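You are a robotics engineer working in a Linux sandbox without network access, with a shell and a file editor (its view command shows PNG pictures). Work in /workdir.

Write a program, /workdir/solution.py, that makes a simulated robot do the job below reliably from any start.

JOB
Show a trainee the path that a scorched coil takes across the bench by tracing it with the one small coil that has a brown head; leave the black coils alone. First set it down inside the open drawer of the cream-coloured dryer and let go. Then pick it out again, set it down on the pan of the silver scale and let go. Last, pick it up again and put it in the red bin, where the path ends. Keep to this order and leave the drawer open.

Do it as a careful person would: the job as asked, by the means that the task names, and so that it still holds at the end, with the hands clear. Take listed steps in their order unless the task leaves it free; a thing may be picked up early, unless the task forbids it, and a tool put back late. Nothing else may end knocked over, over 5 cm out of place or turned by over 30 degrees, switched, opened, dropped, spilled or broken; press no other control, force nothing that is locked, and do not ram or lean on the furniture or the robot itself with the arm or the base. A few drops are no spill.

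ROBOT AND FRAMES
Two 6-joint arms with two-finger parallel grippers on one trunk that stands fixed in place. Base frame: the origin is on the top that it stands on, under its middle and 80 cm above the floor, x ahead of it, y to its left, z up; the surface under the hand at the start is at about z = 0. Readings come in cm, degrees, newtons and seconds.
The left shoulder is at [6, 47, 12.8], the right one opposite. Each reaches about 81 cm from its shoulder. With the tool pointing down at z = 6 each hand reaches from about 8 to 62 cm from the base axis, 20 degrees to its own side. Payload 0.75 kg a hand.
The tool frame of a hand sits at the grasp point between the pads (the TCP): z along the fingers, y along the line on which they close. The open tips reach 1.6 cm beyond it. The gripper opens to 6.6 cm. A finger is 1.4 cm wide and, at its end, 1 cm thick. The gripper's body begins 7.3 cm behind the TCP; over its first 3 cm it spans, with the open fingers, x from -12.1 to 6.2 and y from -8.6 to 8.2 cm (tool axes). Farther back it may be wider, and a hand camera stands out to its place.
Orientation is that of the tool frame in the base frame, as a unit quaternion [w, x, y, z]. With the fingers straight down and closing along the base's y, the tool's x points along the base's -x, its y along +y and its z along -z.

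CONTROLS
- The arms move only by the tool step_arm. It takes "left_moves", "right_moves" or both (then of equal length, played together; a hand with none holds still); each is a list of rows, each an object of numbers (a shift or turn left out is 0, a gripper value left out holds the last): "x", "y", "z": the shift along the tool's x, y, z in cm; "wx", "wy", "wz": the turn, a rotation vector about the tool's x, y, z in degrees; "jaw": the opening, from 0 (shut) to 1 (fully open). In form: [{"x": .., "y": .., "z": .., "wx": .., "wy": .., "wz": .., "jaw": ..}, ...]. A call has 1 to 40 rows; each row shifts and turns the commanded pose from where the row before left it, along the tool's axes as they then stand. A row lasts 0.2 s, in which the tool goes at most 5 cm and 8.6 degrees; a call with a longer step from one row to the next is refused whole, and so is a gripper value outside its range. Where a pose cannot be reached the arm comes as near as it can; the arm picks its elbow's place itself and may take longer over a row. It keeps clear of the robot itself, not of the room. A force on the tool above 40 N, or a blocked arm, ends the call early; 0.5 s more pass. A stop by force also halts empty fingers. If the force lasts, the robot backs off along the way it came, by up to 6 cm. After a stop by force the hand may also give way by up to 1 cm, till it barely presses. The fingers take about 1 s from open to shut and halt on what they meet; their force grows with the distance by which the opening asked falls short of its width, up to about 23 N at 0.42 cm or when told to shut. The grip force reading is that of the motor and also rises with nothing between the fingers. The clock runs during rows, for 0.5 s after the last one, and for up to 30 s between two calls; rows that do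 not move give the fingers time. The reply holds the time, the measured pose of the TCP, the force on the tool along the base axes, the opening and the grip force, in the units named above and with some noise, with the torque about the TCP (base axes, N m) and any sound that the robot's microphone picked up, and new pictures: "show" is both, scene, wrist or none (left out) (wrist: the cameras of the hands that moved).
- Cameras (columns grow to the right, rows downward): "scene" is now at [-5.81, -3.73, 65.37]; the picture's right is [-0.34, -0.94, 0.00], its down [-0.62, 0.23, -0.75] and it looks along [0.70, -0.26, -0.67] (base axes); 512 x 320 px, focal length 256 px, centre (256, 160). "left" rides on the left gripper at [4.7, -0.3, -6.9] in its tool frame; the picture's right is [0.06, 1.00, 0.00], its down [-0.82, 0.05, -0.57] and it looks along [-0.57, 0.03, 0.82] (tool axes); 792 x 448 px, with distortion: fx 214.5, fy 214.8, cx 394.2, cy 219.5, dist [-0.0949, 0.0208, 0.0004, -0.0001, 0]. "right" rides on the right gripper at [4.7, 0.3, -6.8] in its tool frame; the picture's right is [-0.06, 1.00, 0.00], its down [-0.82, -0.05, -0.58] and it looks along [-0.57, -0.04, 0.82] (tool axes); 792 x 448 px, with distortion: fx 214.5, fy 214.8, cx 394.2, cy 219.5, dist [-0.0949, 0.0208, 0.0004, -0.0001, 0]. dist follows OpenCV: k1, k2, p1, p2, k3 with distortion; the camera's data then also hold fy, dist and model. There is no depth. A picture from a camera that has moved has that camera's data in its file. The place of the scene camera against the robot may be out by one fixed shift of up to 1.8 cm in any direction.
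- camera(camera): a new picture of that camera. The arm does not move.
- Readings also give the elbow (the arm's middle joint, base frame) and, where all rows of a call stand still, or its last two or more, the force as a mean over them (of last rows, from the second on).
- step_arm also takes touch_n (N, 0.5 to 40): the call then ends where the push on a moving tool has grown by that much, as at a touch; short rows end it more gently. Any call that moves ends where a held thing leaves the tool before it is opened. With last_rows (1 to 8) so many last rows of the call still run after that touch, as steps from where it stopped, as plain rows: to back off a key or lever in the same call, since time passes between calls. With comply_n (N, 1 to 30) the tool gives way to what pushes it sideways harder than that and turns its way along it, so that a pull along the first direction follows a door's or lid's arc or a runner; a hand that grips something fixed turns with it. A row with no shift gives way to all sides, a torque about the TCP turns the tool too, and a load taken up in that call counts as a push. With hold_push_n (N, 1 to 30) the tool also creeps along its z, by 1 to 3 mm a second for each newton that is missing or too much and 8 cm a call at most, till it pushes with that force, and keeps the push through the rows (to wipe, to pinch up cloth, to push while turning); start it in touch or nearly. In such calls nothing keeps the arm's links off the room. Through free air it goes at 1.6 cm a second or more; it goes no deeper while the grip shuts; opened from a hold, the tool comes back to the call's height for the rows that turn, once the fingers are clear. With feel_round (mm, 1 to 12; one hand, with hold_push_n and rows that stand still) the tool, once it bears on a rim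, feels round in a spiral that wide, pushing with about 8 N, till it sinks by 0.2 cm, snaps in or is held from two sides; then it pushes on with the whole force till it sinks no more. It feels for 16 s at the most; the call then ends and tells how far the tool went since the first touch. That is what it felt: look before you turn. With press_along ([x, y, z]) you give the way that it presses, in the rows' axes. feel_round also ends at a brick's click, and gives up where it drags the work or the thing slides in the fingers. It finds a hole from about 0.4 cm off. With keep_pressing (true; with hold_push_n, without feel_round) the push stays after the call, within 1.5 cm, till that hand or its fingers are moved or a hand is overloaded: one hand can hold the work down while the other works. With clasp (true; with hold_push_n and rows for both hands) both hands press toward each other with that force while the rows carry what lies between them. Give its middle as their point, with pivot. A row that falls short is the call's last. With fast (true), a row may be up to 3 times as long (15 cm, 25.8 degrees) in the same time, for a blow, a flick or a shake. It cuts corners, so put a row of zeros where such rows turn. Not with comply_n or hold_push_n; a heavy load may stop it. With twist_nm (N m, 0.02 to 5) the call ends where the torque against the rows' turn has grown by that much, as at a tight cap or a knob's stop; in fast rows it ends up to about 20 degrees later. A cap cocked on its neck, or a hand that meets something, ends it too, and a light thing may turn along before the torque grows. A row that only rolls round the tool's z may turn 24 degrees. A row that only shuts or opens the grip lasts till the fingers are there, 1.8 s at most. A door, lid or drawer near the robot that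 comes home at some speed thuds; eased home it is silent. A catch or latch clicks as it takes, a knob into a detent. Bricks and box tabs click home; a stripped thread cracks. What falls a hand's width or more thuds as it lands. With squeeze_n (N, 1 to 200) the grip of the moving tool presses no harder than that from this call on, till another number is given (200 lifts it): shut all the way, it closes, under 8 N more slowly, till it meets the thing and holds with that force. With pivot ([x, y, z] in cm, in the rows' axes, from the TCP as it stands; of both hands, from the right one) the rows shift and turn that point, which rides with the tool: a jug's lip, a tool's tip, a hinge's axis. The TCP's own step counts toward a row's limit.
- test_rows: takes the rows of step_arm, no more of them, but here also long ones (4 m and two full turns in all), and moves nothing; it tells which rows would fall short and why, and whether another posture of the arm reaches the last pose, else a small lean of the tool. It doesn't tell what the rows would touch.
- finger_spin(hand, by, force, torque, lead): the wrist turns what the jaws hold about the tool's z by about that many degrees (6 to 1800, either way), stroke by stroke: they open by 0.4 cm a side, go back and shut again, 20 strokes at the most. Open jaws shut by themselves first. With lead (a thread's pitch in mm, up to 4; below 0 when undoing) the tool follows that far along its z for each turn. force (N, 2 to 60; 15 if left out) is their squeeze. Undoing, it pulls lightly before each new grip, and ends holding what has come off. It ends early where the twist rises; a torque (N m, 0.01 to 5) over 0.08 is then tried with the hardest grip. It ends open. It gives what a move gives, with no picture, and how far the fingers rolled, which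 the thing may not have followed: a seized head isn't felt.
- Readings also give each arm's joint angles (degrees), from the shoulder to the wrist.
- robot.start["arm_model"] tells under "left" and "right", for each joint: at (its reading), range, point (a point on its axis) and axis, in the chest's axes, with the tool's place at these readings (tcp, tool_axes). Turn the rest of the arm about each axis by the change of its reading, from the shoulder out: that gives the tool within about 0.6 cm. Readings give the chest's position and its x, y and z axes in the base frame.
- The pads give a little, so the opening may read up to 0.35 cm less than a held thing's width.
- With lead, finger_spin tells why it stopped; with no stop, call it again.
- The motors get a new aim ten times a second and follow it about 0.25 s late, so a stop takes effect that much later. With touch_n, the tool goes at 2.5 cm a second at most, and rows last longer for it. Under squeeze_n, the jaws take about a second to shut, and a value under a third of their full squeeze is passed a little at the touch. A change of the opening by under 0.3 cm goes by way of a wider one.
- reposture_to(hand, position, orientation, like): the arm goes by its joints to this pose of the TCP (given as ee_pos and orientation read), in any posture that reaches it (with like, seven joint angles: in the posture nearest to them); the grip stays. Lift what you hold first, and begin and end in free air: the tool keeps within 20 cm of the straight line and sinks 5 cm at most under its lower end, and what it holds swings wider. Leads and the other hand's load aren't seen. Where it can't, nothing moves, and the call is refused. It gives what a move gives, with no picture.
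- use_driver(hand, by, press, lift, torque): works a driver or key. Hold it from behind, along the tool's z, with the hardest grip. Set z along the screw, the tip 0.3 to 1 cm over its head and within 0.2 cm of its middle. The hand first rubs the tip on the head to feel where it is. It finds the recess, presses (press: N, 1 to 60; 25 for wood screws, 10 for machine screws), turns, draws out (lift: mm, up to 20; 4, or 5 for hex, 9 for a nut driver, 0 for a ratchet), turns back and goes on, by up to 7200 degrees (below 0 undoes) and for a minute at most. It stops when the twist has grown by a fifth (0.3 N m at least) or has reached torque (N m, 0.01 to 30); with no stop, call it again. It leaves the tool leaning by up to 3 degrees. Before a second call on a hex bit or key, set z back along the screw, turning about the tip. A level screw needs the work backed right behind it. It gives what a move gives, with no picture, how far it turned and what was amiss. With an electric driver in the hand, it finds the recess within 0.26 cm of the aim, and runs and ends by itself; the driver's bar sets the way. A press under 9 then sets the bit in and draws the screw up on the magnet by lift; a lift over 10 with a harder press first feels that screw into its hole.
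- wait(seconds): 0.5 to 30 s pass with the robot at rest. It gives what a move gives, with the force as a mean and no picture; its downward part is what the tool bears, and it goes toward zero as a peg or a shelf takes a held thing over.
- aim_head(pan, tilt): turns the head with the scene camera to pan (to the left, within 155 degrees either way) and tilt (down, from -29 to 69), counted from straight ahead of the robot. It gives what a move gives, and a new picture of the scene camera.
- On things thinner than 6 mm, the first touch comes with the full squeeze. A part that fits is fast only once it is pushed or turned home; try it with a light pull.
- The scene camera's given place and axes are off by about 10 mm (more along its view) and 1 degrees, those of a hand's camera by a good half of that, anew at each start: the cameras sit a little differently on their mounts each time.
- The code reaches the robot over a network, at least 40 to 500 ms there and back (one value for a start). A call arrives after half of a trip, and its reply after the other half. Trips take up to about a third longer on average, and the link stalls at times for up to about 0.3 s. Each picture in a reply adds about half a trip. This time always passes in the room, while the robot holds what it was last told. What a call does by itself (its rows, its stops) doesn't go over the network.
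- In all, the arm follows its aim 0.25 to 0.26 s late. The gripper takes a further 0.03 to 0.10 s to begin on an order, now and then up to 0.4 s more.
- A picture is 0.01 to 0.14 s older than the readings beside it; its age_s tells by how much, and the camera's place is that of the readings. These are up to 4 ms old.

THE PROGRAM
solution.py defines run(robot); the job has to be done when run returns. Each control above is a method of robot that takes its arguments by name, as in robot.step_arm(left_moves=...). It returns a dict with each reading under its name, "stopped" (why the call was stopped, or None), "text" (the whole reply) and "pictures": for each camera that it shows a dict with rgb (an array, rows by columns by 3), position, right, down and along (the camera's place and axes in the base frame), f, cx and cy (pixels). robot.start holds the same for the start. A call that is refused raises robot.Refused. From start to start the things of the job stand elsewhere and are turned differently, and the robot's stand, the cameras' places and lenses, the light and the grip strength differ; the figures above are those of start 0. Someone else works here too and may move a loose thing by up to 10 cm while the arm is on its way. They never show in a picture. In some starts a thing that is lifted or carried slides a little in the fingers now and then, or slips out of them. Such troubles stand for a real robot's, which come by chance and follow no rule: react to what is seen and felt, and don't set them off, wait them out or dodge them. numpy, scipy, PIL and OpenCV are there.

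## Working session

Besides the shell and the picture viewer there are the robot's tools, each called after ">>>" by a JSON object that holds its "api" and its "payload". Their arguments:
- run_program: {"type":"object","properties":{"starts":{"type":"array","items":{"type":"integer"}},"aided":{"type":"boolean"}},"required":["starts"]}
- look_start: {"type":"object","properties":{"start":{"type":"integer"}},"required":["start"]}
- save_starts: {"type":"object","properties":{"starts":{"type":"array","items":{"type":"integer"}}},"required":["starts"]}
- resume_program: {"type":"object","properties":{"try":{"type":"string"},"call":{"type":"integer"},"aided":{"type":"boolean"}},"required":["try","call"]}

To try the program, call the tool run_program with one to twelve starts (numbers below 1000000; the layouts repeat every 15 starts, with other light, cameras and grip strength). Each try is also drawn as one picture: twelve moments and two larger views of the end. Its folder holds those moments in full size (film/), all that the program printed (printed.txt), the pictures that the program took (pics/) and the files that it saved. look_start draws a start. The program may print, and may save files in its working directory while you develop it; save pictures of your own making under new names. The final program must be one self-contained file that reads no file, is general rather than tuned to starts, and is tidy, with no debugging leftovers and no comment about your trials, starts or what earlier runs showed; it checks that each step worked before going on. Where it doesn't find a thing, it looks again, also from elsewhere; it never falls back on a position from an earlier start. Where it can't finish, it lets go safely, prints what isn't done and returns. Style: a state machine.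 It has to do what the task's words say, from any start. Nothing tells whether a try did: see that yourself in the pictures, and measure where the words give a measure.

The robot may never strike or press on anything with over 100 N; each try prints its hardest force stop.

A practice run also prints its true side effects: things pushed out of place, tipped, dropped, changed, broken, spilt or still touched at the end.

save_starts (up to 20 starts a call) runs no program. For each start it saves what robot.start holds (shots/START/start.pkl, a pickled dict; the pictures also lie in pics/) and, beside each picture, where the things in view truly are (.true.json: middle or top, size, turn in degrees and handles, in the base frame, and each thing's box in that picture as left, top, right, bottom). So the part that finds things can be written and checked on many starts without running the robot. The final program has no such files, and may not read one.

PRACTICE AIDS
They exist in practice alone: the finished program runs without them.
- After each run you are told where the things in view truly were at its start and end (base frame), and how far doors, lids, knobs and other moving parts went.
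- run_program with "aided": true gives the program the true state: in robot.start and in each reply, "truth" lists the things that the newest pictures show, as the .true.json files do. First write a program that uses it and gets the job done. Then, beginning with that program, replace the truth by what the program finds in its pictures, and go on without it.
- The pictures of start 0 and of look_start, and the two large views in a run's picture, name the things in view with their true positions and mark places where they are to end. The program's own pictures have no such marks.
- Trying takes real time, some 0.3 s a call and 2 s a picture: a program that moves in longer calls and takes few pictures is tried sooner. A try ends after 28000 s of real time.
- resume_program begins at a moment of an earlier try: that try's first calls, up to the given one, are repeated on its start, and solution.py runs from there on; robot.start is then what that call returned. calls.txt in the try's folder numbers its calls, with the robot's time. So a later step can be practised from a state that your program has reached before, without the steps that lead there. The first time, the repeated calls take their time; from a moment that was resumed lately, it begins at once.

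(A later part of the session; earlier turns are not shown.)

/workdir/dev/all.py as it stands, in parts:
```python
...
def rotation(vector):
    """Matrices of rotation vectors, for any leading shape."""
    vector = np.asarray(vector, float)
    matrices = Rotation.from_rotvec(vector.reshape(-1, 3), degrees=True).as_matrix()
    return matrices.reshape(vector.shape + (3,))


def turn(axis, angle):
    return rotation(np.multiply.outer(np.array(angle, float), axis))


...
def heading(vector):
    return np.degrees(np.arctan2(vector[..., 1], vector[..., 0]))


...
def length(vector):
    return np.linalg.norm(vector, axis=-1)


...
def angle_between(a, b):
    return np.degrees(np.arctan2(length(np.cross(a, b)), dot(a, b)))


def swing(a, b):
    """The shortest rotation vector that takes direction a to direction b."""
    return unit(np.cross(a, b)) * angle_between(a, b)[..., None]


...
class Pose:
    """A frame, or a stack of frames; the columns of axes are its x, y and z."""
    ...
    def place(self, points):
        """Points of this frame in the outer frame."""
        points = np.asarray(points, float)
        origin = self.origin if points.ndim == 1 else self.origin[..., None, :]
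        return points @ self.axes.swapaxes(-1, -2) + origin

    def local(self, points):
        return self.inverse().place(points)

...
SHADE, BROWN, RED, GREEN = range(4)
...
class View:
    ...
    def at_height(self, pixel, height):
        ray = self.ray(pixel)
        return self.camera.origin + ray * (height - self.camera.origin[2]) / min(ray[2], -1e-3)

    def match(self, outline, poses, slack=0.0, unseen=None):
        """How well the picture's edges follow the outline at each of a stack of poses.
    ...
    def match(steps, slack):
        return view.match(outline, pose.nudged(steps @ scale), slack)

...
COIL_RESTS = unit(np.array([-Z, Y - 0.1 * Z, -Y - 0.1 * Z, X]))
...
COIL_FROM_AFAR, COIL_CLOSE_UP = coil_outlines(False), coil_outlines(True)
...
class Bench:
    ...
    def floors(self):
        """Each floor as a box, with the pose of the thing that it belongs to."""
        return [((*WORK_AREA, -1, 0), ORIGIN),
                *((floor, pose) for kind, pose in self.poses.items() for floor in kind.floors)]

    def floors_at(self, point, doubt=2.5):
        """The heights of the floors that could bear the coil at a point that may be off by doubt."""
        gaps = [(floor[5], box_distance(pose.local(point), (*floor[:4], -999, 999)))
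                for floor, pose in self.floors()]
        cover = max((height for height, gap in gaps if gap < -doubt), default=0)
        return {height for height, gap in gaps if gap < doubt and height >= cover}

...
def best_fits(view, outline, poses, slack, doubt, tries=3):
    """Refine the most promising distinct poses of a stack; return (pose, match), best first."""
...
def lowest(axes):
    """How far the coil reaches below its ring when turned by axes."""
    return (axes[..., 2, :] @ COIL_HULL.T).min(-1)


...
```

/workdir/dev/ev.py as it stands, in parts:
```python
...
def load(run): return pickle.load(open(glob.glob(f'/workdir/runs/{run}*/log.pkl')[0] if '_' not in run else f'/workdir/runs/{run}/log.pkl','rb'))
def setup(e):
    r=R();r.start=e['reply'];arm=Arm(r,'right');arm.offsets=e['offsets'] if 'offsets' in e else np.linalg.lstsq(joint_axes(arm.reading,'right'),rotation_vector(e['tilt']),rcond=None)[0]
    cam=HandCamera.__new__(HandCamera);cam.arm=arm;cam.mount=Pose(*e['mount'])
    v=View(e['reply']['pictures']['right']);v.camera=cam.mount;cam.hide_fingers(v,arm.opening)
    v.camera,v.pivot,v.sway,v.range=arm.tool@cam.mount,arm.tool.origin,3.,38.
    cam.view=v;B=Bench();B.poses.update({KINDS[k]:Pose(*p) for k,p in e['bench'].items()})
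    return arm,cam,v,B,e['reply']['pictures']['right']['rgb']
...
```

View /workdir/pics/m2.png

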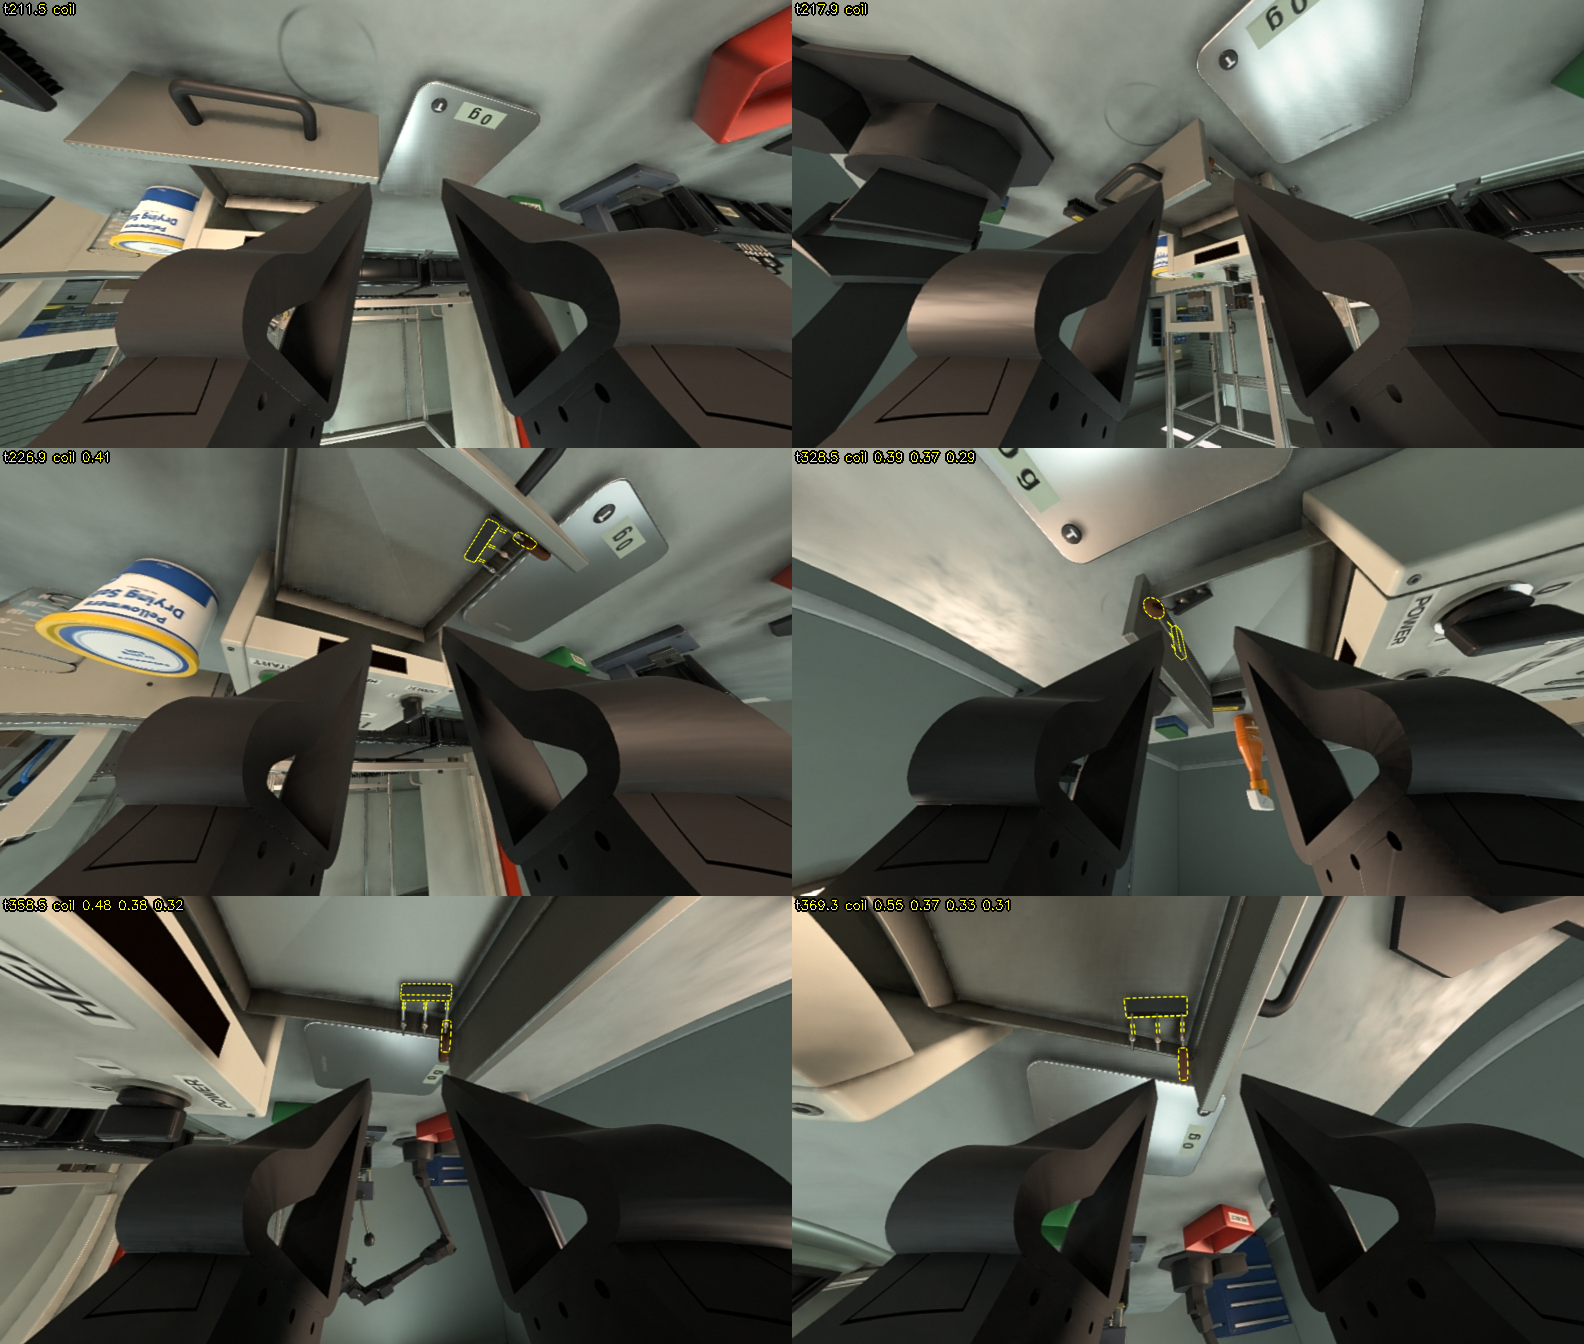

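View /workdir/pics/m1.png

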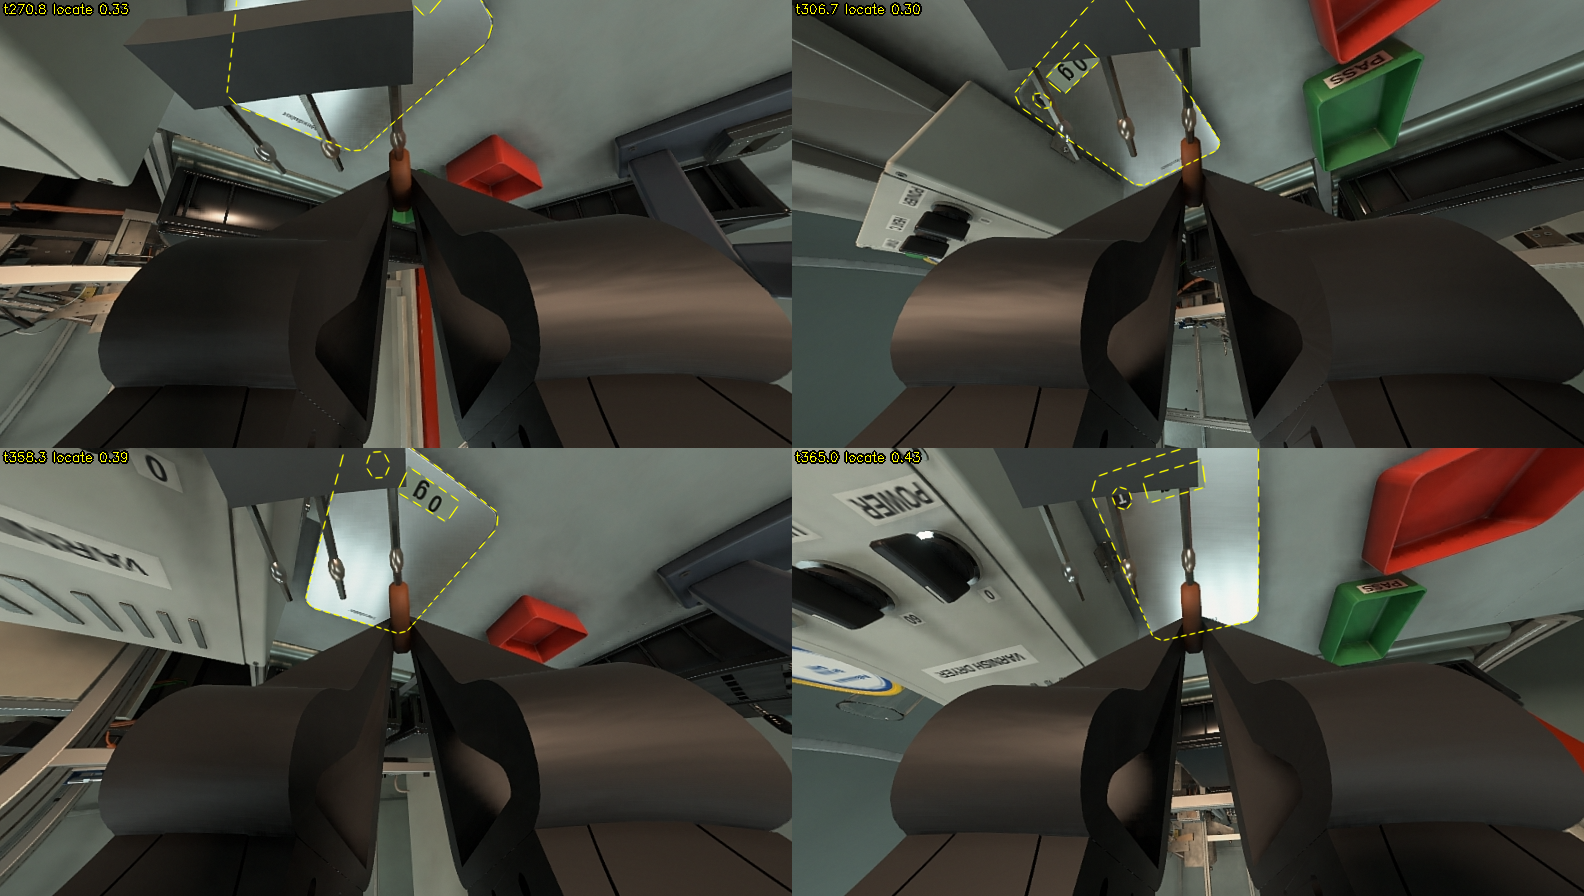

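```bash
cd /workdir && for s in 120 123; do echo "=== $s"; grep -v "step n=\|^  search [dsrgp]\|vantage" runs/013_start$s/trace.txt | sed 's/stance \[[^]]*\]//' | cut -c1-170 | awk '/HOOK dropped/{f=1} f' | head -75; done
```

```text
=== 120
HOOK dropped at [ 35.6 -47.1  24.6]
== recover leg 1 t 190.6 call 69  op 0.01 TRUE [35.9, -42.7, 5.3] -90.0 90
== lost leg 1 t 192.2 call 70  op 0.01 TRUE [35.9, -42.7, 5.3] -90.0 90
== find_coil leg 1 t 197.9 call 72  op 3.19 TRUE [35.9, -42.7, 5.3] -90.0 90
  hold 0.6 3.8 cost 1.8 [  0.4  29.6   9.5 -90.4 -25.    0.2] -> 1.0 tilt 0 [ 25.8  64.8   9.7   6.2   2.7 -24.9]
  search_coil #15 ['0.61'] [ 36.  -41.3   2.8] yaw -164 tilt 90 [ 35.9 -43.3   4.8] TRUE [35.9, -42.7, 5.3] -90.0 90
== check leg 1 t 205.7 call 74  op 3.19 TRUE [35.9, -42.7, 5.3] -90.0 90
== approach leg 1 t 205.7 call 74  op 3.19 TRUE [35.9, -42.7, 5.3] -90.0 90
  hold 0.7 3.9 cost 6.4 [ 1.3 29.7  7.5 84.5 19.9 -1.9] -> 7.2 tilt 90 [ 24.4  63.1   7.7  -7.4  -2.6 -19.8]
  search_coil #16 ['0.49', '0.43'] [ 36.  -39.8   3. ] yaw 132 tilt 89 [ 36.1 -41.8   4.9] TRUE [35.9, -42.7, 5.3] -90.0 90
  search_coil #17 ['0.43', '0.32'] [ 36.1 -40.2   3.5] yaw 6 tilt 90 [ 36.  -42.2   5.4] TRUE [35.9, -42.7, 5.3] -90.0 90
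  search_coil #18 ['0.47', '0.30'] [ 36.1 -40.2   3.6] yaw 90 tilt 89 [ 36.1 -42.2   5.5] TRUE [35.9, -42.7, 5.3] -90.0 90
== grasp leg 1 t 232.5 call 82  op 3.89 TRUE [35.9, -42.7, 5.3] -90.0 90
  search_coil #19 []   TRUE [35.9, -42.7, 5.3] -90.0 90
== carry leg 1 t 261.6 call 94  op 0.64 TRUE [35.4, -42.5, 10.1] 111.0 90
  held #20 0.25 [-3.3 -0.   7.2] was [-3.   0.   6.1] turn [-0.9  0.1 -1.3] now [ 61.3 -21.7  17.9] yaw 17 tilt 75 old [ 60.5 -21.9  18.5] yaw 15 tilt 75 TRUE [57.7, -22.
  locate #21 scale 0.44 sup 0.63 [ 60.3 -25.4  -0.2] yaw -1 tilt 1 lean [-1.2  0.5  0. ] was [ 67.4 -19.7   1.4] yaw 17 tilt 0 offsets [ 0.1 -0.  -0.4 -0.1  0.2]
  held #22 0.31 [-3.  0.  6.] was [-3.   0.   6.1] turn [ 0.1  0.9 -1. ] now [ 57.  -25.5  18. ] yaw -120 tilt 90 old [ 57.  -25.6  17.9] yaw -47 tilt 90 TRUE [54.7, -25.
  locate #23 scale 0.60 sup 0.57 [ 60.5 -25.9  -0.3] yaw -2 tilt 2 lean [-0.8 -1.6  0. ] was [ 60.2 -25.6  -0.1] yaw -1 tilt 0 offsets [-0.4  0.1 -0.4  0.1 -0.5]
== set_down leg 1 t 279.1 call 100  op 0.64 TRUE [54.7, -25.2, 20.1] -53.0 89
  held #24 0.31 [-3.2 -0.   5.8] was [-3.   0.   6.1] turn [-0.3 -2.7 -0.4] now [ 63.6 -26.    8.5] yaw -11 tilt 87 old [ 63.5 -26.    8.2] yaw -94 tilt 90 TRUE [61.2, -2
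  locate #25 scale 0.44 sup 0.61 [ 61.  -25.8  -0.1] yaw -2 tilt 2 lean [-0.7 -1.8  0. ] was [ 60.7 -25.9  -0.2] yaw -2 tilt 0 offsets [-0.1  0.1 -0.9 -0.2 -0.4]
== find_coil leg 1 t 314.1 call 119  op 3.3 TRUE [61.5, -25.7, 4.1] 180.0 90
  hold 0.7 3.9 cost 4.2 [ 22.   56.8   6.2 -23.9 -12.1 -27.4] -> 6.2 tilt 90 [ 22.   56.8   6.1 -23.7 -12.1 -27.5]
  search_coil #26 []   TRUE [61.5, -25.7, 4.1] 180.0 90
  search_coil #27 ['0.59', '0.36'] [ 63.9 -26.3   1.8] yaw 66 tilt 89 [ 61.9 -26.3   3.7] TRUE [61.5, -25.7, 4.1] 180.0 90
== check leg 1 t 332.8 call 127  op 3.3 TRUE [61.5, -25.7, 4.1] 180.0 90
  locate #28 scale 0.54 sup 0.61 [ 60.8 -25.9  -0. ] yaw -2 tilt 0 lean [ 0.4 -0.1  0. ] was [ 61.1 -25.8  -0.1] yaw -2 tilt 0 offsets [ 0.  -0.2 -1.3 -0.3 -0.1]
== approach leg 2 t 332.8 call 127  op 3.3 TRUE [61.5, -25.7, 4.1] 180.0 90
  hold 0.7 3.9 cost 4.3 [ 21.5  56.7   6.2 -23.2 -11.8 -27.6] -> 11.0 tilt 90 [ 46.   66.7   5.2  32.1  15.9 -25.4]
  search_coil #29 []   TRUE [61.5, -25.7, 4.1] 180.0 90
== find_coil leg 2 t 349.4 call 131  op 3.9 TRUE [61.5, -25.7, 4.1] 180.0 90
  hold 0.7 3.9 cost 4.3 [ 21.5  56.7   6.2 -23.2 -11.8 -27.6] -> 11.0 tilt 90 [ 46.   66.7   5.2  32.1  15.9 -25.4]
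  search_coil #30 []   TRUE [61.5, -25.7, 4.1] 180.0 90
  search_coil #31 ['0.49'] [ 63.9 -25.5   1.9] yaw 163 tilt 90 [ 61.9 -25.5   3.8] TRUE [61.5, -25.7, 4.1] 180.0 90
== check leg 2 t 361.1 call 135  op 3.9 TRUE [61.5, -25.7, 4.1] 180.0 90
== approach leg 2 t 361.1 call 135  op 3.9 TRUE [61.5, -25.7, 4.1] 180.0 90
  hold 0.7 3.9 cost 6.7 [ 22.4  56.8   6.1 -24.2 -18.4 -41.1] -> 10.8 tilt 90 [ 45.4  66.9   5.   47.6  33.3 -30.3]
  search_coil #32 []   TRUE [61.5, -25.7, 4.1] 180.0 90
== find_coil leg 2 t 377.7 call 140  op 3.9 TRUE [61.5, -25.7, 4.1] 180.0 90
  hold 0.7 3.9 cost 4.2 [ 22.3  57.    6.2 -24.1 -12.2 -27.4] -> 11.0 tilt 90 [ 46.   66.7   5.2  32.1  15.9 -25.4]
  search_coil #33 ['0.45'] [ 64.3 -26.1   1.5] yaw -148 tilt 90 [ 62.3 -26.    3.4] TRUE [61.5, -25.7, 4.1] 180.0 90
== check leg 2 t 382.4 call 142  op 3.9 TRUE [61.5, -25.7, 4.1] 180.0 90
== approach leg 2 t 382.4 call 142  op 3.9 TRUE [61.5, -25.7, 4.1] 180.0 90
  hold 0.7 3.9 cost 8.9 [ 21.7  57.1   6.2 -23.7 -12.  -27.5] -> 11.0 tilt 90 [ 46.   66.7   5.2  32.1  15.9 -25.4]
  search_coil #34 ['0.44'] [ 64.7 -26.    1.1] yaw 41 tilt 90 [ 62.7 -26.    3. ] TRUE [61.5, -25.7, 4.1] 180.0 90
  search_coil #35 ['0.46', '0.31'] [ 64.3 -26.    1.8] yaw 88 tilt 90 [ 62.3 -26.    3.7] TRUE [61.5, -25.7, 4.1] 180.0 90
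  search_coil #36 ['0.44'] [ 64.2 -26.1   2. ] yaw 66 tilt 90 [ 62.1 -26.    4. ] TRUE [61.5, -25.7, 4.1] 180.0 90
== grasp leg 2 t 406.7 call 153  op 3.9 TRUE [61.5, -25.7, 4.1] 180.0 90
  search_coil #37 ['0.44'] [ 64.  -26.1   2. ] yaw 163 tilt 92 [ 62.1 -26.    4.1] TRUE [61.5, -25.7, 4.1] 180.0 90
== carry leg 2 t 430.6 call 165  op 0.73 TRUE [61.3, -25.9, 7.5] -150.0 92
HOOK dropped at [47.9 -5.9 18. ]
== recover leg 2 t 436.8 call 167  op 0.0 TRUE [47.8, -0.4, 1.1] -155.0 84
== lost leg 2 t 438.4 call 168  op 0.0 TRUE [47.8, -0.4, 1.1] -155.0 84
== find_coil leg 2 t 442.9 call 170  op 3.3 TRUE [47.8, -0.4, 1.1] -155.0 84
  hold 0.6 3.8 cost 0.9 [ 44.1  58.3   6.3  45.9  28.7 -27.8] -> 0.7 tilt 0 [ 45.4  68.3   7.1   2.6   1.8 -40. ]
  search_coil #38 ['0.29'] [39.1  9.1  1.1] yaw -1 tilt 85 [37.2 11.2  1. ] TRUE [47.8, -0.4, 1.1] -155.0 84
  search_coil #39 ['0.42'] [46.5 -1.   0.9] yaw -156 tilt 79 [47.4  1.6  0.5] TRUE [47.8, -0.4, 1.1] -155.0 84
  hold 0.7 3.9 cost 4.2 [ 21.7  57.    6.2 -23.6 -12.  -27.5] -> 11.0 tilt 90 [ 46.   66.7   5.2  32.1  15.9 -25.4]
  search_coil #40 []   TRUE [47.8, -0.4, 1.1] -155.0 84
  search_coil #41 []   TRUE [47.8, -0.4, 1.1] -155.0 84
== park leg 2 t 480.7 call 182  op 3.3 TRUE [47.8, -0.4, 1.1] -155.0 84
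== survey leg 2 t 488.2 call 183  op 3.3 TRUE [47.8, -0.4, 1.1] -155.0 84
  search_coil #42 ['0.48'] [66.9 45.7  1.3] yaw 98 tilt 88 [69.2 44.   1.2] 
  search_coil #42 ['0.48'] [52.3 -4.4  0.8] yaw -147 tilt 84 [52.8 -1.7  0.6] 
  search_coil #42 ['0.28'] [ 53.4 -66.1   0.4] yaw -42 tilt 90 [ 53.5 -68.1   2.4] 
  search_coil #42 ['0.47', '0.45'] [27.6 49.1  6.6] yaw 93 tilt 2 [27.8 47.2  4.5] 
  search_coil #42 ['0.45', '0.42', '0.37'] [37.8 39.3  0.1] yaw 164 tilt 91 [36.7 37.6  2.1] 
== find_coil leg 2 t 488.2 call 188  op 3.3 TRUE [47.8, -0.4, 1.1] -155.0 84
  hold 0.6 3.8 cost 122.5 [ 56.7 110.9   1.7 131.   15.1  13.1] -> 8.9 tilt 84 [ 46.5  64.1   2.1 -17.9  -6.1 -19. ]
  search_coil #42 []   TRUE [47.8, -0.4, 1.1] -155.0 84
  search_coil #43 []   TRUE [47.8, -0.4, 1.1] -155.0 84
  hold 4.6 6.6 cost 110.8 [46.4 65.8  1.8 76.2 -4.9  1.2] -> 13.0 tilt 109 [ 46.5  61.8   4.2 -47.9 -14.8 -13.4]
  search_coil #44 ['0.47', '0.29'] [46.6 -2.2  1.1] yaw -157 tilt 84 [47.7  0.4  0.8] TRUE [47.8, -0.4, 1.1] -155.0 84
== check leg 2 t 560.7 call 198  op 3.3 TRUE [47.8, -0.4, 1.1] -155.0 84
=== 123
HOOK dropped at [ 34.7 -19.   12.9]
== recover leg 0 t 85.5 call 27  op 0.01 TRUE [34.4, -28.4, 1.8] -102.0 145
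== lost leg 0 t 87.1 call 28  op 0.01 TRUE [34.4, -28.4, 1.8] -102.0 145
== find_coil leg 0 t 92.2 call 30  op 3.17 TRUE [34.4, -28.4, 1.8] -102.0 145
  hold 0.6 3.8 cost 0.4 [ 44.   39.9   6.5  46.   14.4 -13.9] -> 0.0 tilt 0 [ -7.3  26.5   7.9  -6.5  -2.3 -19.9]
  search_coil #5 []   TRUE [34.4, -28.4, 1.8] -102.0 145
  search_coil #6 ['0.40'] [ 34.2 -31.3   1.6] yaw -67 tilt 78 [ 35.2 -28.7   1.3] TRUE [34.4, -28.4, 1.8] -102.0 145
  hold 0.6 3.8 cost 0.6 [ 44.5  43.1   6.5 -55.  -16.4 -11.5] -> 0.0 tilt 0 [  0.8  26.7   7.9   0.3   0.1 -20. ]
  search_coil #7 ['0.27'] [ 33.9 -32.    0.5] yaw -76 tilt 80 [ 35.3 -29.6   0.1] TRUE [34.4, -28.4, 1.8] -102.0 145
  search_coil #8 []   TRUE [34.4, -28.4, 1.8] -102.0 145
== park leg 0 t 126.9 call 38  op 3.17 TRUE [34.4, -28.4, 1.8] -102.0 145
== survey leg 0 t 134.5 call 39  op 3.17 TRUE [34.4, -28.4, 1.8] -102.0 145
  search_coil #9 ['0.60', '0.53', '0.50', '0.37'] [ 31.  -30.3   0.6] yaw -76 tilt 82 [ 32.4 -27.9   0.3] 
  search_coil #9 ['0.55', '0.42'] [ 31.2 -32.5   0.5] yaw -78 tilt 82 [ 32.7 -30.2   0.2] 
  search_coil #9 ['0.61', '0.31'] [ 32.2 -29.3   0.8] yaw -73 tilt 84 [ 33.5 -26.8   0.6] 
  search_coil #9 ['0.52', '0.44'] [ 30.4 -31.6   0.5] yaw -76 tilt 81 [ 31.8 -29.3   0.2] 
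  search_coil #9 ['0.50', '0.47', '0.46', '0.45'] [ 32.8 -34.2   0.7] yaw -79 tilt 82 [ 34.3 -31.9   0.3] 
== find_coil leg 0 t 134.5 call 44  op 3.17 TRUE [34.4, -28.4, 1.8] -102.0 145
  hold 0.6 3.8 cost 0.5 [ 34.3  31.1   1.8 -16.8  -2.9  -9.6] -> 3.6 tilt 84 [-7.8 27.6  3.3 52.8  8.  -6. ]
  search_coil #9 ['0.40'] [ 34.  -31.1   2.3] yaw -58 tilt 87 [ 34.7 -28.4   2.5] TRUE [34.4, -28.4, 1.8] -102.0 145
  search_coil #10 ['0.47'] [ 34.2 -30.8  -0.4] yaw -11 tilt 90 [ 35.  -29.    1.6] TRUE [34.4, -28.4, 1.8] -102.0 145
== check leg 0 t 186.5 call 48  op 3.17 TRUE [34.4, -28.4, 1.8] -102.0 145
== approach leg 0 t 186.5 call 48  op 3.17 TRUE [34.4, -28.4, 1.8] -102.0 145
  hold 0.7 3.9 cost 5.2 [ 34.   36.1   4.5  32.2  10.7 -16.9] -> 6.1 tilt 90 [ -1.1  29.8   6.  -13.9  -4.8 -19.4]
  search_coil #11 ['0.44'] [ 33.9 -30.9   0.4] yaw -153 tilt 89 [ 34.3 -28.9   2.4] TRUE [34.4, -28.4, 1.8] -102.0 145
  search_coil #12 ['0.42'] [ 33.6 -30.8   0.3] yaw 124 tilt 91 [ 34.1 -28.9   2.3] TRUE [34.4, -28.4, 1.8] -102.0 145
  search_coil #13 ['0.39'] [ 33.6 -30.3  -0.4] yaw 127 tilt 93 [ 34.2 -28.4   1.6] TRUE [34.4, -28.4, 1.8] -102.0 145
== grasp leg 0 t 207.9 call 56  op 3.91 TRUE [34.4, -28.4, 1.8] -102.0 145
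  search_coil #14 []   TRUE [34.4, -28.4, 1.8] -102.0 145
== carry leg 0 t 232.4 call 68  op 0.75 TRUE [33.7, -28.6, 6.6] -100.0 143
  held #15 0.35 [4.8 0.  0.5] was [ 5.5 -0.   2.3] turn [-0.7 18.4 -0.4] now [ 23.6 -44.5  20.3] yaw 160 tilt 72 old [ 23.5 -44.4  18.3] yaw 74 tilt 90 TRUE [25.7, -44.8,
  locate #16 dryer's drawer 0.45 sup 0.58 [ 34.6 -50.    0.1] yaw -1 tilt 3 lean [ 0.3 -2.6  0. ] was [ 34.2 -47.1  -1.5] yaw -0 tilt 0 offsets [0. 0. 0. 0. 0.]
== set_down leg 0 t 242.2 call 71  op 0.75 TRUE [25.7, -44.8, 20.1] 169.0 143
  held #17 0.39 [4.8 0.  0.5] was [4.8 0.  0.5] turn [-0.9 -3.9  0.1] now [ 35.4 -48.4  10.2] yaw 2 tilt 94 old [ 35.4 -48.3  10.2] yaw 66 tilt 90 TRUE [36.9, -49.5, 10.7
  locate #18 dryer's drawer 0.39 sup 0.54 [ 35.6 -48.9   0.7] yaw 0 tilt 1 lean [-0.5  1.1  0. ] was [ 35.6 -49.7   0.4] yaw -0 tilt 0 offsets [ 0.5 -1.2 -0.  -1.2 -0.3]
== find_coil leg 0 t 274.2 call 83  op 3.35 TRUE [36.8, -48.8, 4.8] 148.0 145
  hold 0.7 3.9 cost 4.2 [ -4.5  33.2   7.4 -24.9 -12.6 -27.2] -> 6.2 tilt 90 [ -3.4  33.1   8.2   3.5   1.8 -29.9]
  search_coil #19 ['0.40'] [ 35.9 -47.9   3.4] yaw 16 tilt 92 [ 37.5 -49.1   5.4] TRUE [36.8, -48.8, 4.8] 148.0 145
== check leg 0 t 281.6 call 86  op 3.35 TRUE [36.8, -48.8, 4.8] 148.0 145
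  locate #20 dryer's drawer 0.47 sup 0.57 [ 35.8 -49.4   0.5] yaw 0 tilt 1 lean [ 1.2  0.4 -0. ] was [ 35.5 -49.    0.8] yaw 0 tilt 0 offsets [-0.1 -0.9  0.1 -1.  -0.9]
== approach leg 1 t 281.6 call 86  op 3.35 TRUE [36.8, -48.8, 4.8] 148.0 145
  hold 0.7 3.9 cost 4.3 [ -5.6  33.6   7.4 -28.  -14.1 -26.5] -> 6.0 tilt 90 [ 24.5  55.4   4.7  -8.9  -4.7 -29.6]
  search_coil #21 []   TRUE [36.8, -48.8, 4.8] 148.0 145
== find_coil leg 1 t 303.8 call 90  op 3.97 TRUE [36.8, -48.8, 4.8] 148.0 145
  hold 0.7 3.9 cost 4.3 [ -5.6  33.6   7.4 -28.  -14.1 -26.5] -> 6.0 tilt 90 [ 24.5  55.4   4.7  -8.9  -4.7 -29.6]
  search_coil #22 ['0.45'] [ 35.5 -47.9   4. ] yaw -177 tilt 89 [ 37.2 -49.    5.9] TRUE [36.8, -48.8, 4.8] 148.0 145
== check leg 1 t 309.8 call 92  op 3.97 TRUE [36.8, -48.8, 4.8] 148.0 145
== approach leg 1 t 309.8 call 92  op 3.97 TRUE [36.8, -48.8, 4.8] 148.0 145
  hold 0.7 3.9 cost 6.7 [ -5.5  33.2   7.4 -27.7 -14.  -26.6] -> 6.0 tilt 90 [ 24.5  55.4   4.7  -8.9  -4.7 -29.6]
  search_coil #23 []   TRUE [36.8, -48.8, 4.8] 148.0 145
== find_coil leg 1 t 325.4 call 96  op 3.97 TRUE [36.8, -48.8, 4.8] 148.0 145
  hold 0.7 3.9 cost 4.2 [ -5.5  33.2   7.4 -27.7 -14.  -26.6] -> 6.0 tilt 90 [ 24.5  55.4   4.7  -8.9  -4.7 -29.6]
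  search_coil #24 ['0.42'] [ 35.9 -48.1   3.2] yaw -106 tilt 90 [ 37.6 -49.2   5.2] TRUE [36.8, -48.8, 4.8] 148.0 145
== check leg 1 t 331.1 call 98  op 3.97 TRUE [36.8, -48.8, 4.8] 148.0 145
== approach leg 1 t 331.1 call 98  op 3.97 TRUE [36.8, -48.8, 4.8] 148.0 145
  hold 0.7 3.9 cost 9.1 [ -5.9  33.6   7.4 -27.7 -13.9 -26.6] -> 6.0 tilt 90 [ 24.5  55.4   4.7  -8.9  -4.7 -29.6]
  search_coil #25 []   TRUE [36.8, -48.8, 4.8] 148.0 145
== find_coil leg 1 t 347.3 call 102  op 3.97 TRUE [36.8, -48.8, 4.8] 148.0 145
  hold 0.7 3.9 cost 4.3 [ -5.9  33.6   7.4 -27.7 -13.9 -26.6] -> 6.0 tilt 90 [ 24.5  55.4   4.7  -8.9  -4.7 -29.6]
  search_coil #26 ['0.45'] [ 35.5 -47.8   4.1] yaw 90 tilt 88 [ 37.2 -49.    6. ] TRUE [36.8, -48.8, 4.8] 148.0 145
== check leg 1 t 352.3 call 104  op 3.97 TRUE [36.8, -48.8, 4.8] 148.0 145
== approach leg 1 t 352.3 call 104  op 3.97 TRUE [36.8, -48.8, 4.8] 148.0 145
  hold 0.7 3.9 cost 7.6 [ -5.3  33.5   7.5 155.3  -6.3 -13.6] -> 7.7 tilt 90 [ 23.   53.2   4.8  67.5 -13.9   5.7]
  search_coil #27 []   TRUE [36.8, -48.8, 4.8] 148.0 145
== find_coil leg 1 t 373.5 call 108  op 3.97 TRUE [36.8, -48.8, 4.8] 148.0 145
  hold 0.7 3.9 cost 4.2 [ -5.1  33.3   7.4 -24.9 -12.6 -27.2] -> 6.0 tilt 90 [ 24.5  55.4   4.7  -8.9  -4.7 -29.6]
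  search_coil #28 []   TRUE [36.8, -48.8, 4.8] 148.0 145
  search_coil #29 []   TRUE [36.8, -48.8, 4.8] 148.0 145
== park leg 1 t 392.9 call 112  op 3.97 TRUE [36.8, -48.8, 4.8] 148.0 145
== survey leg 1 t 399.5 call 113  op 3.97 TRUE [36.8, -48.8, 4.8] 148.0 145
  search_coil #30 ['0.55', '0.54', '0.42'] [23.  47.8  5.9] yaw 92 tilt 1 [23.  45.9  3.9] 
  search_coil #30 []   
  search_coil #30 ['0.44', '0.35'] [ 33.2 -45.5   3.5] yaw -75 tilt 92 [ 34.9 -46.4   5.5] 
  search_coil #30 ['0.40'] [55.4 27.9  0.2] yaw 124 tilt 90 [56.1 29.8  2.2] 
  search_coil #30 ['0.46', '0.40', '0.32'] [22.8 47.8  5.8] yaw -88 tilt 2 [22.8 49.7  3.8] 
```

```bash
cd /workdir && cat > t38.py <<'EOF'
# general-orientation search on logged events
import sys;sys.path.insert(0,'dev')
from ev import *
import all as A
def sphere(n):
    i=np.arange(n)+.5; z=1-2*i/n; a=i*2.39996
    return np.stack([np.sqrt(1-z*z)*np.cos(a),np.sqrt(1-z*z)*np.sin(a),z],-1)
A.COIL_HULL=np.vstack([A.COIL_HULL,[(-3.9,0,-1.2),(-1.95,0,-1.2)]])
DOWNS=np.vstack([COIL_RESTS,sphere(110)])
def gs(view,bench,parts,slack,downs,tries=6):
    brown = cv2.GaussianBlur(view.channels[BROWN], (0, 0), 0.7) * view.clear
    heights = {floor[5] for floor, _ in bench.floors()}
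    axes=rotation(swing(downs,-Z)); G=[]
    for level in (0.12, 0.24, 0.36):
        _, _, stats, centres = cv2.connectedComponentsWithStats(np.uint8(brown > level))
        for area, pixel in zip(stats[1:, cv2.CC_STAT_AREA], centres[1:]):
            for floor in heights if area>2 else ():
                rings=view.at_height(pixel,floor-A.lowest(axes)[:,None])
                size=area*(view.camera.local(rings)[:,2]/view.focal[0])**2
                ok=(size>.3)&(size<9)&(length(rings-view.camera.origin)<view.range)
                if ok.any() and floor in bench.floors_at(rings[ok].mean(0),4):
                    G+=[Pose(rings[ok],turn(Z,y)@axes[ok]) for y in range(0,360,12)]
    if not G: return []
    poses = Pose(np.vstack([g.origin for g in G]), np.vstack([g.axes for g in G]))
    fits = best_fits(view, np.vstack(parts), poses, slack, (0.4, 0.4, 0.6, 6,6,5), tries=tries)
    return [(pose, match,[round(float(view.match(part, pose[None], unseen=0.1)[0]),2) for part in parts]) for pose, match in fits],len(poses.origin)
if __name__=='__main__':
  E=load(sys.argv[1])['events']
  for i in map(int,sys.argv[2:]):
    e=E[i]
    if e['what']!='coil': continue
    arm,cam,v,B,rgb=setup(e);t0=time.time()
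    T=[t for t in e['reply'].get('truth',[]) if t['name']=='coil part' and t['centre'][1]<30 and t['centre'][2]<25]
    r=gs(v,B,COIL_CLOSE_UP,4.5,DOWNS)
    print(f"#{i}",T and (T[0]['centre'],T[0]['yaw'],T[0].get('tilt')),'old',[round(f[2],2) for f in e['fits']],r and r[1],f'{time.time()-t0:.1f}s')
    for p,m,pm in (r and r[0][:3]): print(f"     {m:.2f} {pm} c {p.place([-1.95,0,-2])} down {-p.axes[2]} tilt {angle_between(p.axes[:,2],Z):.0f} yaw {heading(p.axes[:,0]):.0f} foot {p.origin[2]+A.lowest(p.axes):.1f}")
EOF
python t38.py 013_start124 19 24 25 26 27 28 29 30 33; python t38.py 013_start123 6 7 9 10 11 12 13 14 19 21 22 23
```

```text
#19 ([30.1, -24.5, 5.5], -167.0, 49) old [0.41] 54060 7.5s
     0.55 [0.49, 0.65] c [ 30.3 -23.8   5. ] down [-0.  -0.8 -0.5] tilt 57 yaw -167 foot 2.9
     0.54 [0.53, 0.55] c [ 30.1 -24.7   6. ] down [ 0.  -0.6 -0.8] tilt 38 yaw -167 foot 3.1
     0.52 [0.46, 0.65] c [ 30.2 -24.1   5.3] down [ 0.3 -0.7 -0.7] tilt 49 yaw 175 foot 2.1
#24 ([30.1, -24.5, 5.5], -167.0, 49) old [0.39, 0.37, 0.29] 26610 4.5s
     0.59 [0.57, 0.62] c [ 27.4 -27.8   5.9] down [ 0.9 -0.3 -0.4] tilt 68 yaw 134 foot 2.6
     0.56 [0.52, 0.62] c [ 30.1 -24.6   6.2] down [-0.  -0.8 -0.7] tilt 49 yaw -168 foot 3.7
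     0.53 [0.56, 0.47] c [ 26.1 -29.5   3.1] down [-0.1  0.5  0.9] tilt 150 yaw 88 foot 0.3
#25 ([30.1, -24.5, 5.5], -167.0, 49) old [0.39, 0.31, 0.3] 53910 8.0s
     0.52 [0.48, 0.59] c [ 29.9 -24.6   6. ] down [-0.1 -0.7 -0.7] tilt 46 yaw -166 foot 3.3
     0.50 [0.55, 0.39] c [ 29.4 -23.6   5.1] down [-1.  -0.1  0.2] tilt 104 yaw -149 foot 3.0
     0.48 [0.54, 0.36] c [ 27.1 -23.4   2.7] down [-1.  -0.1  0.2] tilt 103 yaw -148 foot 0.6
#26 ([30.1, -24.5, 5.5], -167.0, 49) old [0.48, 0.38, 0.32] 41190 6.5s
     0.63 [0.64, 0.6] c [ 30.  -24.3   5.8] down [-0.4 -0.8 -0.5] tilt 58 yaw -148 foot 2.9
     0.60 [0.63, 0.53] c [ 30.1 -24.6   6.2] down [ 0.  -0.7 -0.7] tilt 42 yaw -170 foot 3.4
     0.56 [0.63, 0.42] c [ 30.3 -24.8   6.5] down [-0.4 -0.7 -0.6] tilt 50 yaw -144 foot 3.2
#27 ([30.1, -24.5, 5.5], -167.0, 49) old [0.55, 0.37, 0.33, 0.31] 44640 6.4s
     0.64 [0.64, 0.63] c [ 29.8 -24.3   5.6] down [ 0.  -0.7 -0.7] tilt 47 yaw -167 foot 3.0
     0.64 [0.63, 0.65] c [ 29.8 -24.2   5.5] down [ 0.1 -0.8 -0.6] tilt 54 yaw -168 foot 3.1
     0.59 [0.57, 0.65] c [ 29.6 -23.9   4.8] down [ 0.1 -0.9 -0.5] tilt 61 yaw -168 foot 2.6
#28 ([30.1, -24.5, 5.5], -167.0, 49) old [0.39] 20520 5.7s
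     0.65 [0.64, 0.66] c [ 29.7 -24.5   5.5] down [ 0.  -0.7 -0.7] tilt 47 yaw -167 foot 3.0
     0.54 [0.49, 0.61] c [ 29.8 -24.8   2.7] down [ 0.  -0.9 -0.5] tilt 59 yaw -166 foot 0.7
     0.48 [0.48, 0.49] c [ 29.9 -25.1   1.9] down [-0.  -0.4  0.9] tilt 154 yaw -169 foot -1.1
#29 ([30.3, -24.5, 5.5], -167.0, 49) old [0.36, 0.34] 28680 8.5s
     0.67 [0.66, 0.68] c [ 30.  -24.4   5.2] down [-0.  -0.7 -0.7] tilt 48 yaw -166 foot 2.7
     0.52 [0.48, 0.6] c [ 30.  -24.5   4.3] down [-0.  -0.8 -0.6] tilt 55 yaw -167 foot 2.1
     0.45 [0.47, 0.39] c [ 30.1 -25.2   1.1] down [-0.1 -0.5  0.9] tilt 152 yaw -169 foot -1.8
#30 ([30.3, -24.5, 5.5], -167.0, 49) old [0.41] 34710 9.3s
     0.67 [0.67, 0.68] c [ 30.  -24.4   5.1] down [-0.  -0.8 -0.7] tilt 49 yaw -167 foot 2.7
     0.66 [0.67, 0.65] c [ 30.  -24.4   5.4] down [-0.  -0.7 -0.7] tilt 47 yaw -167 foot 2.9
     0.66 [0.66, 0.65] c [ 30.  -24.3   5.2] down [-0.  -0.8 -0.6] tilt 50 yaw -166 foot 2.8
#33 ([30.3, -24.5, 5.5], -167.0, 49) old [0.39] 35700 9.3s
     0.50 [0.46, 0.6] c [ 30.4 -24.6   5.9] down [ 0.1 -0.5 -0.8] tilt 33 yaw -169 foot 2.7
     0.50 [0.47, 0.57] c [ 30.3 -23.7   5.1] down [ 0.1 -0.8 -0.6] tilt 52 yaw -171 foot 2.5
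     0.41 [0.35, 0.52] c [ 30.3 -25.7   6.6] down [ 0.  -0.3 -1. ] tilt 15 yaw -173 foot 3.2
#6 ([34.4, -28.4, 1.8], -102.0, 145) old [0.4] 10260 4.2s
     0.55 [0.52, 0.61] c [ 34.7 -28.6   2.2] down [-0.6 -0.   0.8] tilt 143 yaw -101 foot 0.4
     0.49 [0.43, 0.58] c [ 35.1 -28.6   1.8] down [ 0.1 -0.9 -0.3] tilt 70 yaw -73 foot 0.1
     0.43 [0.39, 0.46] c [ 35.5 -30.4   1.7] down [ 0.8 -0.5  0.4] tilt 112 yaw -16 foot -1.2
#7 ([34.4, -28.4, 1.8], -102.0, 145) old [0.27] 10260 3.8s
     0.56 [0.51, 0.66] c [ 34.8 -28.7   2. ] down [-0.6 -0.   0.8] tilt 143 yaw -102 foot 0.2
     0.46 [0.35, 0.61] c [ 35.4 -29.    1. ] down [-0.1 -0.8 -0.6] tilt 56 yaw -85 foot -1.4
     0.45 [0.46, 0.44] c [ 36.2 -31.1   1.2] down [ 0.8 -0.5  0.3] tilt 108 yaw -40 foot -1.7
#9 ([34.4, -28.4, 1.8], -102.0, 145) old [0.4] 18060 4.8s
     0.62 [0.57, 0.66] c [ 37.  -29.8   0.1] down [-0.8  0.4  0.4] tilt 116 yaw -177 foot -1.8
     0.61 [0.52, 0.71] c [ 35.2 -30.    2.2] down [ 0.7 -0.4  0.5] tilt 122 yaw 4 foot -1.1
     0.58 [0.57, 0.61] c [ 34.9 -28.5   2.1] down [-0.6  0.   0.8] tilt 143 yaw -105 foot 0.3
#10 ([34.4, -28.4, 1.8], -102.0, 145) old [0.47] 20910 5.1s
     0.66 [0.67, 0.65] c [ 34.3 -28.7   1.7] down [-0.6 -0.   0.8] tilt 141 yaw -103 foot -0.1
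     0.66 [0.67, 0.65] c [ 35.1 -28.8   0.6] down [-0.8  0.1  0.6] tilt 129 yaw -127 foot -1.4
     0.65 [0.65, 0.66] c [ 33.9 -30.3   3.1] down [ 0.8 -0.1  0.6] tilt 124 yaw 52 foot -0.4
#11 ([34.4, -28.4, 1.8], -102.0, 145) old [0.44] 16890 4.8s
     0.52 [0.47, 0.53] c [ 34.4 -28.3   1.7] down [-0.6 -0.   0.8] tilt 144 yaw -101 foot -0.1
     0.46 [0.47, 0.41] c [ 34.3 -28.8   2.3] down [ 1.  -0.1  0.1] tilt 93 yaw 3 foot 0.1
     0.45 [0.4, 0.49] c [ 33.9 -31.1   4.1] down [0.7 0.  0.7] tilt 138 yaw 81 foot 0.3
#12 ([34.4, -28.4, 1.8], -102.0, 145) old [0.42] 14820 4.4s
     0.59 [0.7, 0.4] c [ 33.9 -30.1   3.3] down [0.9 0.  0.5] tilt 118 yaw 83 foot 0.0
     0.59 [0.69, 0.39] c [ 34.  -29.7   2.9] down [0.9 0.  0.3] tilt 110 yaw 84 foot -0.1
     0.56 [0.64, 0.41] c [ 34.1 -28.5   0.8] down [-0.9 -0.1  0.5] tilt 117 yaw -94 foot -1.3
#13 ([34.4, -28.4, 1.8], -102.0, 145) old [0.39] 13200 4.2s
     0.61 [0.62, 0.6] c [ 34.4 -28.1   1.8] down [-0.6  0.   0.8] tilt 141 yaw -103 foot -0.0
     0.60 [0.64, 0.56] c [ 34.3 -27.9   1.1] down [-0.7 -0.1  0.7] tilt 133 yaw -96 foot -0.9
     0.60 [0.65, 0.53] c [ 34.  -30.    3.5] down [0.8 0.  0.5] tilt 123 yaw 83 foot -0.0
#14 ([34.4, -28.4, 1.8], -102.0, 145) old [] 13590 3.0s
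     0.61 [0.65, 0.55] c [ 34.2 -28.    2.3] down [-0.5 -0.   0.8] tilt 148 yaw -98 foot 0.5
     0.59 [0.6, 0.57] c [ 34.2 -27.9   2. ] down [-0.6 -0.   0.8] tilt 143 yaw -98 foot 0.2
     0.44 [0.37, 0.51] c [ 33.7 -31.3   4.3] down [0.5 0.  0.8] tilt 148 yaw 80 foot 0.4
#19 ([36.8, -48.8, 4.8], 148.0, 145) old [0.4] 23790 5.2s
     0.63 [0.58, 0.67] c [ 37.6 -49.    4.8] down [-0.7 -0.2  0.7] tilt 133 yaw 168 foot 2.9
     0.57 [0.49, 0.67] c [ 34.5 -48.1   7.3] down [0.5 0.2 0.8] tilt 145 yaw -16 foot 3.5
     0.49 [0.43, 0.56] c [ 37.  -48.9   5.4] down [0.9 0.2 0.5] tilt 117 yaw -1 foot 2.2
#21 ([36.8, -48.8, 4.8], 148.0, 145) old [] 18660 5.2s
     0.45 [0.63, 0.08] c [ 25.8 -72.5   2.7] down [-0.3  0.9 -0.4] tilt 67 yaw 11 foot 0.4
     0.34 [0.46, 0.12] c [ 66.3 -60.2  15.1] down [-0.2 -1.  -0. ] tilt 90 yaw 134 foot 14.3
     0.33 [0.39, 0.16] c [ 65.7 -59.9  15. ] down [-0.2 -1.  -0. ] tilt 87 yaw 116 foot 14.1
#22 ([36.8, -48.8, 4.8], 148.0, 145) old [0.45] 25560 5.8s
     0.53 [0.42, 0.64] c [ 37.5 -49.1   5.1] down [-0.6  0.   0.8] tilt 141 yaw 148 foot 3.3
     0.51 [0.38, 0.61] c [ 37.4 -49.1   4.7] down [-0.8  0.   0.6] tilt 128 yaw 147 foot 2.7
     0.44 [0.29, 0.63] c [ 37.1 -48.8   5.9] down [ 1.  -0.1  0.2] tilt 100 yaw -54 foot 3.4
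#23 ([36.8, -48.8, 4.8], 148.0, 145) old [] 27180 6.5s
     0.50 [0.7, 0.07] c [ 23.7 -71.8   2.7] down [-0.4  0.9 -0.2] tilt 77 yaw 46 foot 0.6
     0.48 [0.67, 0.16] c [ 24.4 -72.7   2.3] down [-0.3  0.9 -0.4] tilt 69 yaw 20 foot 0.0
     0.47 [0.65, 0.11] c [ 27.4 -74.2   2.1] down [-0.3 -0.9 -0.4] tilt 65 yaw 132 foot -0.2
```

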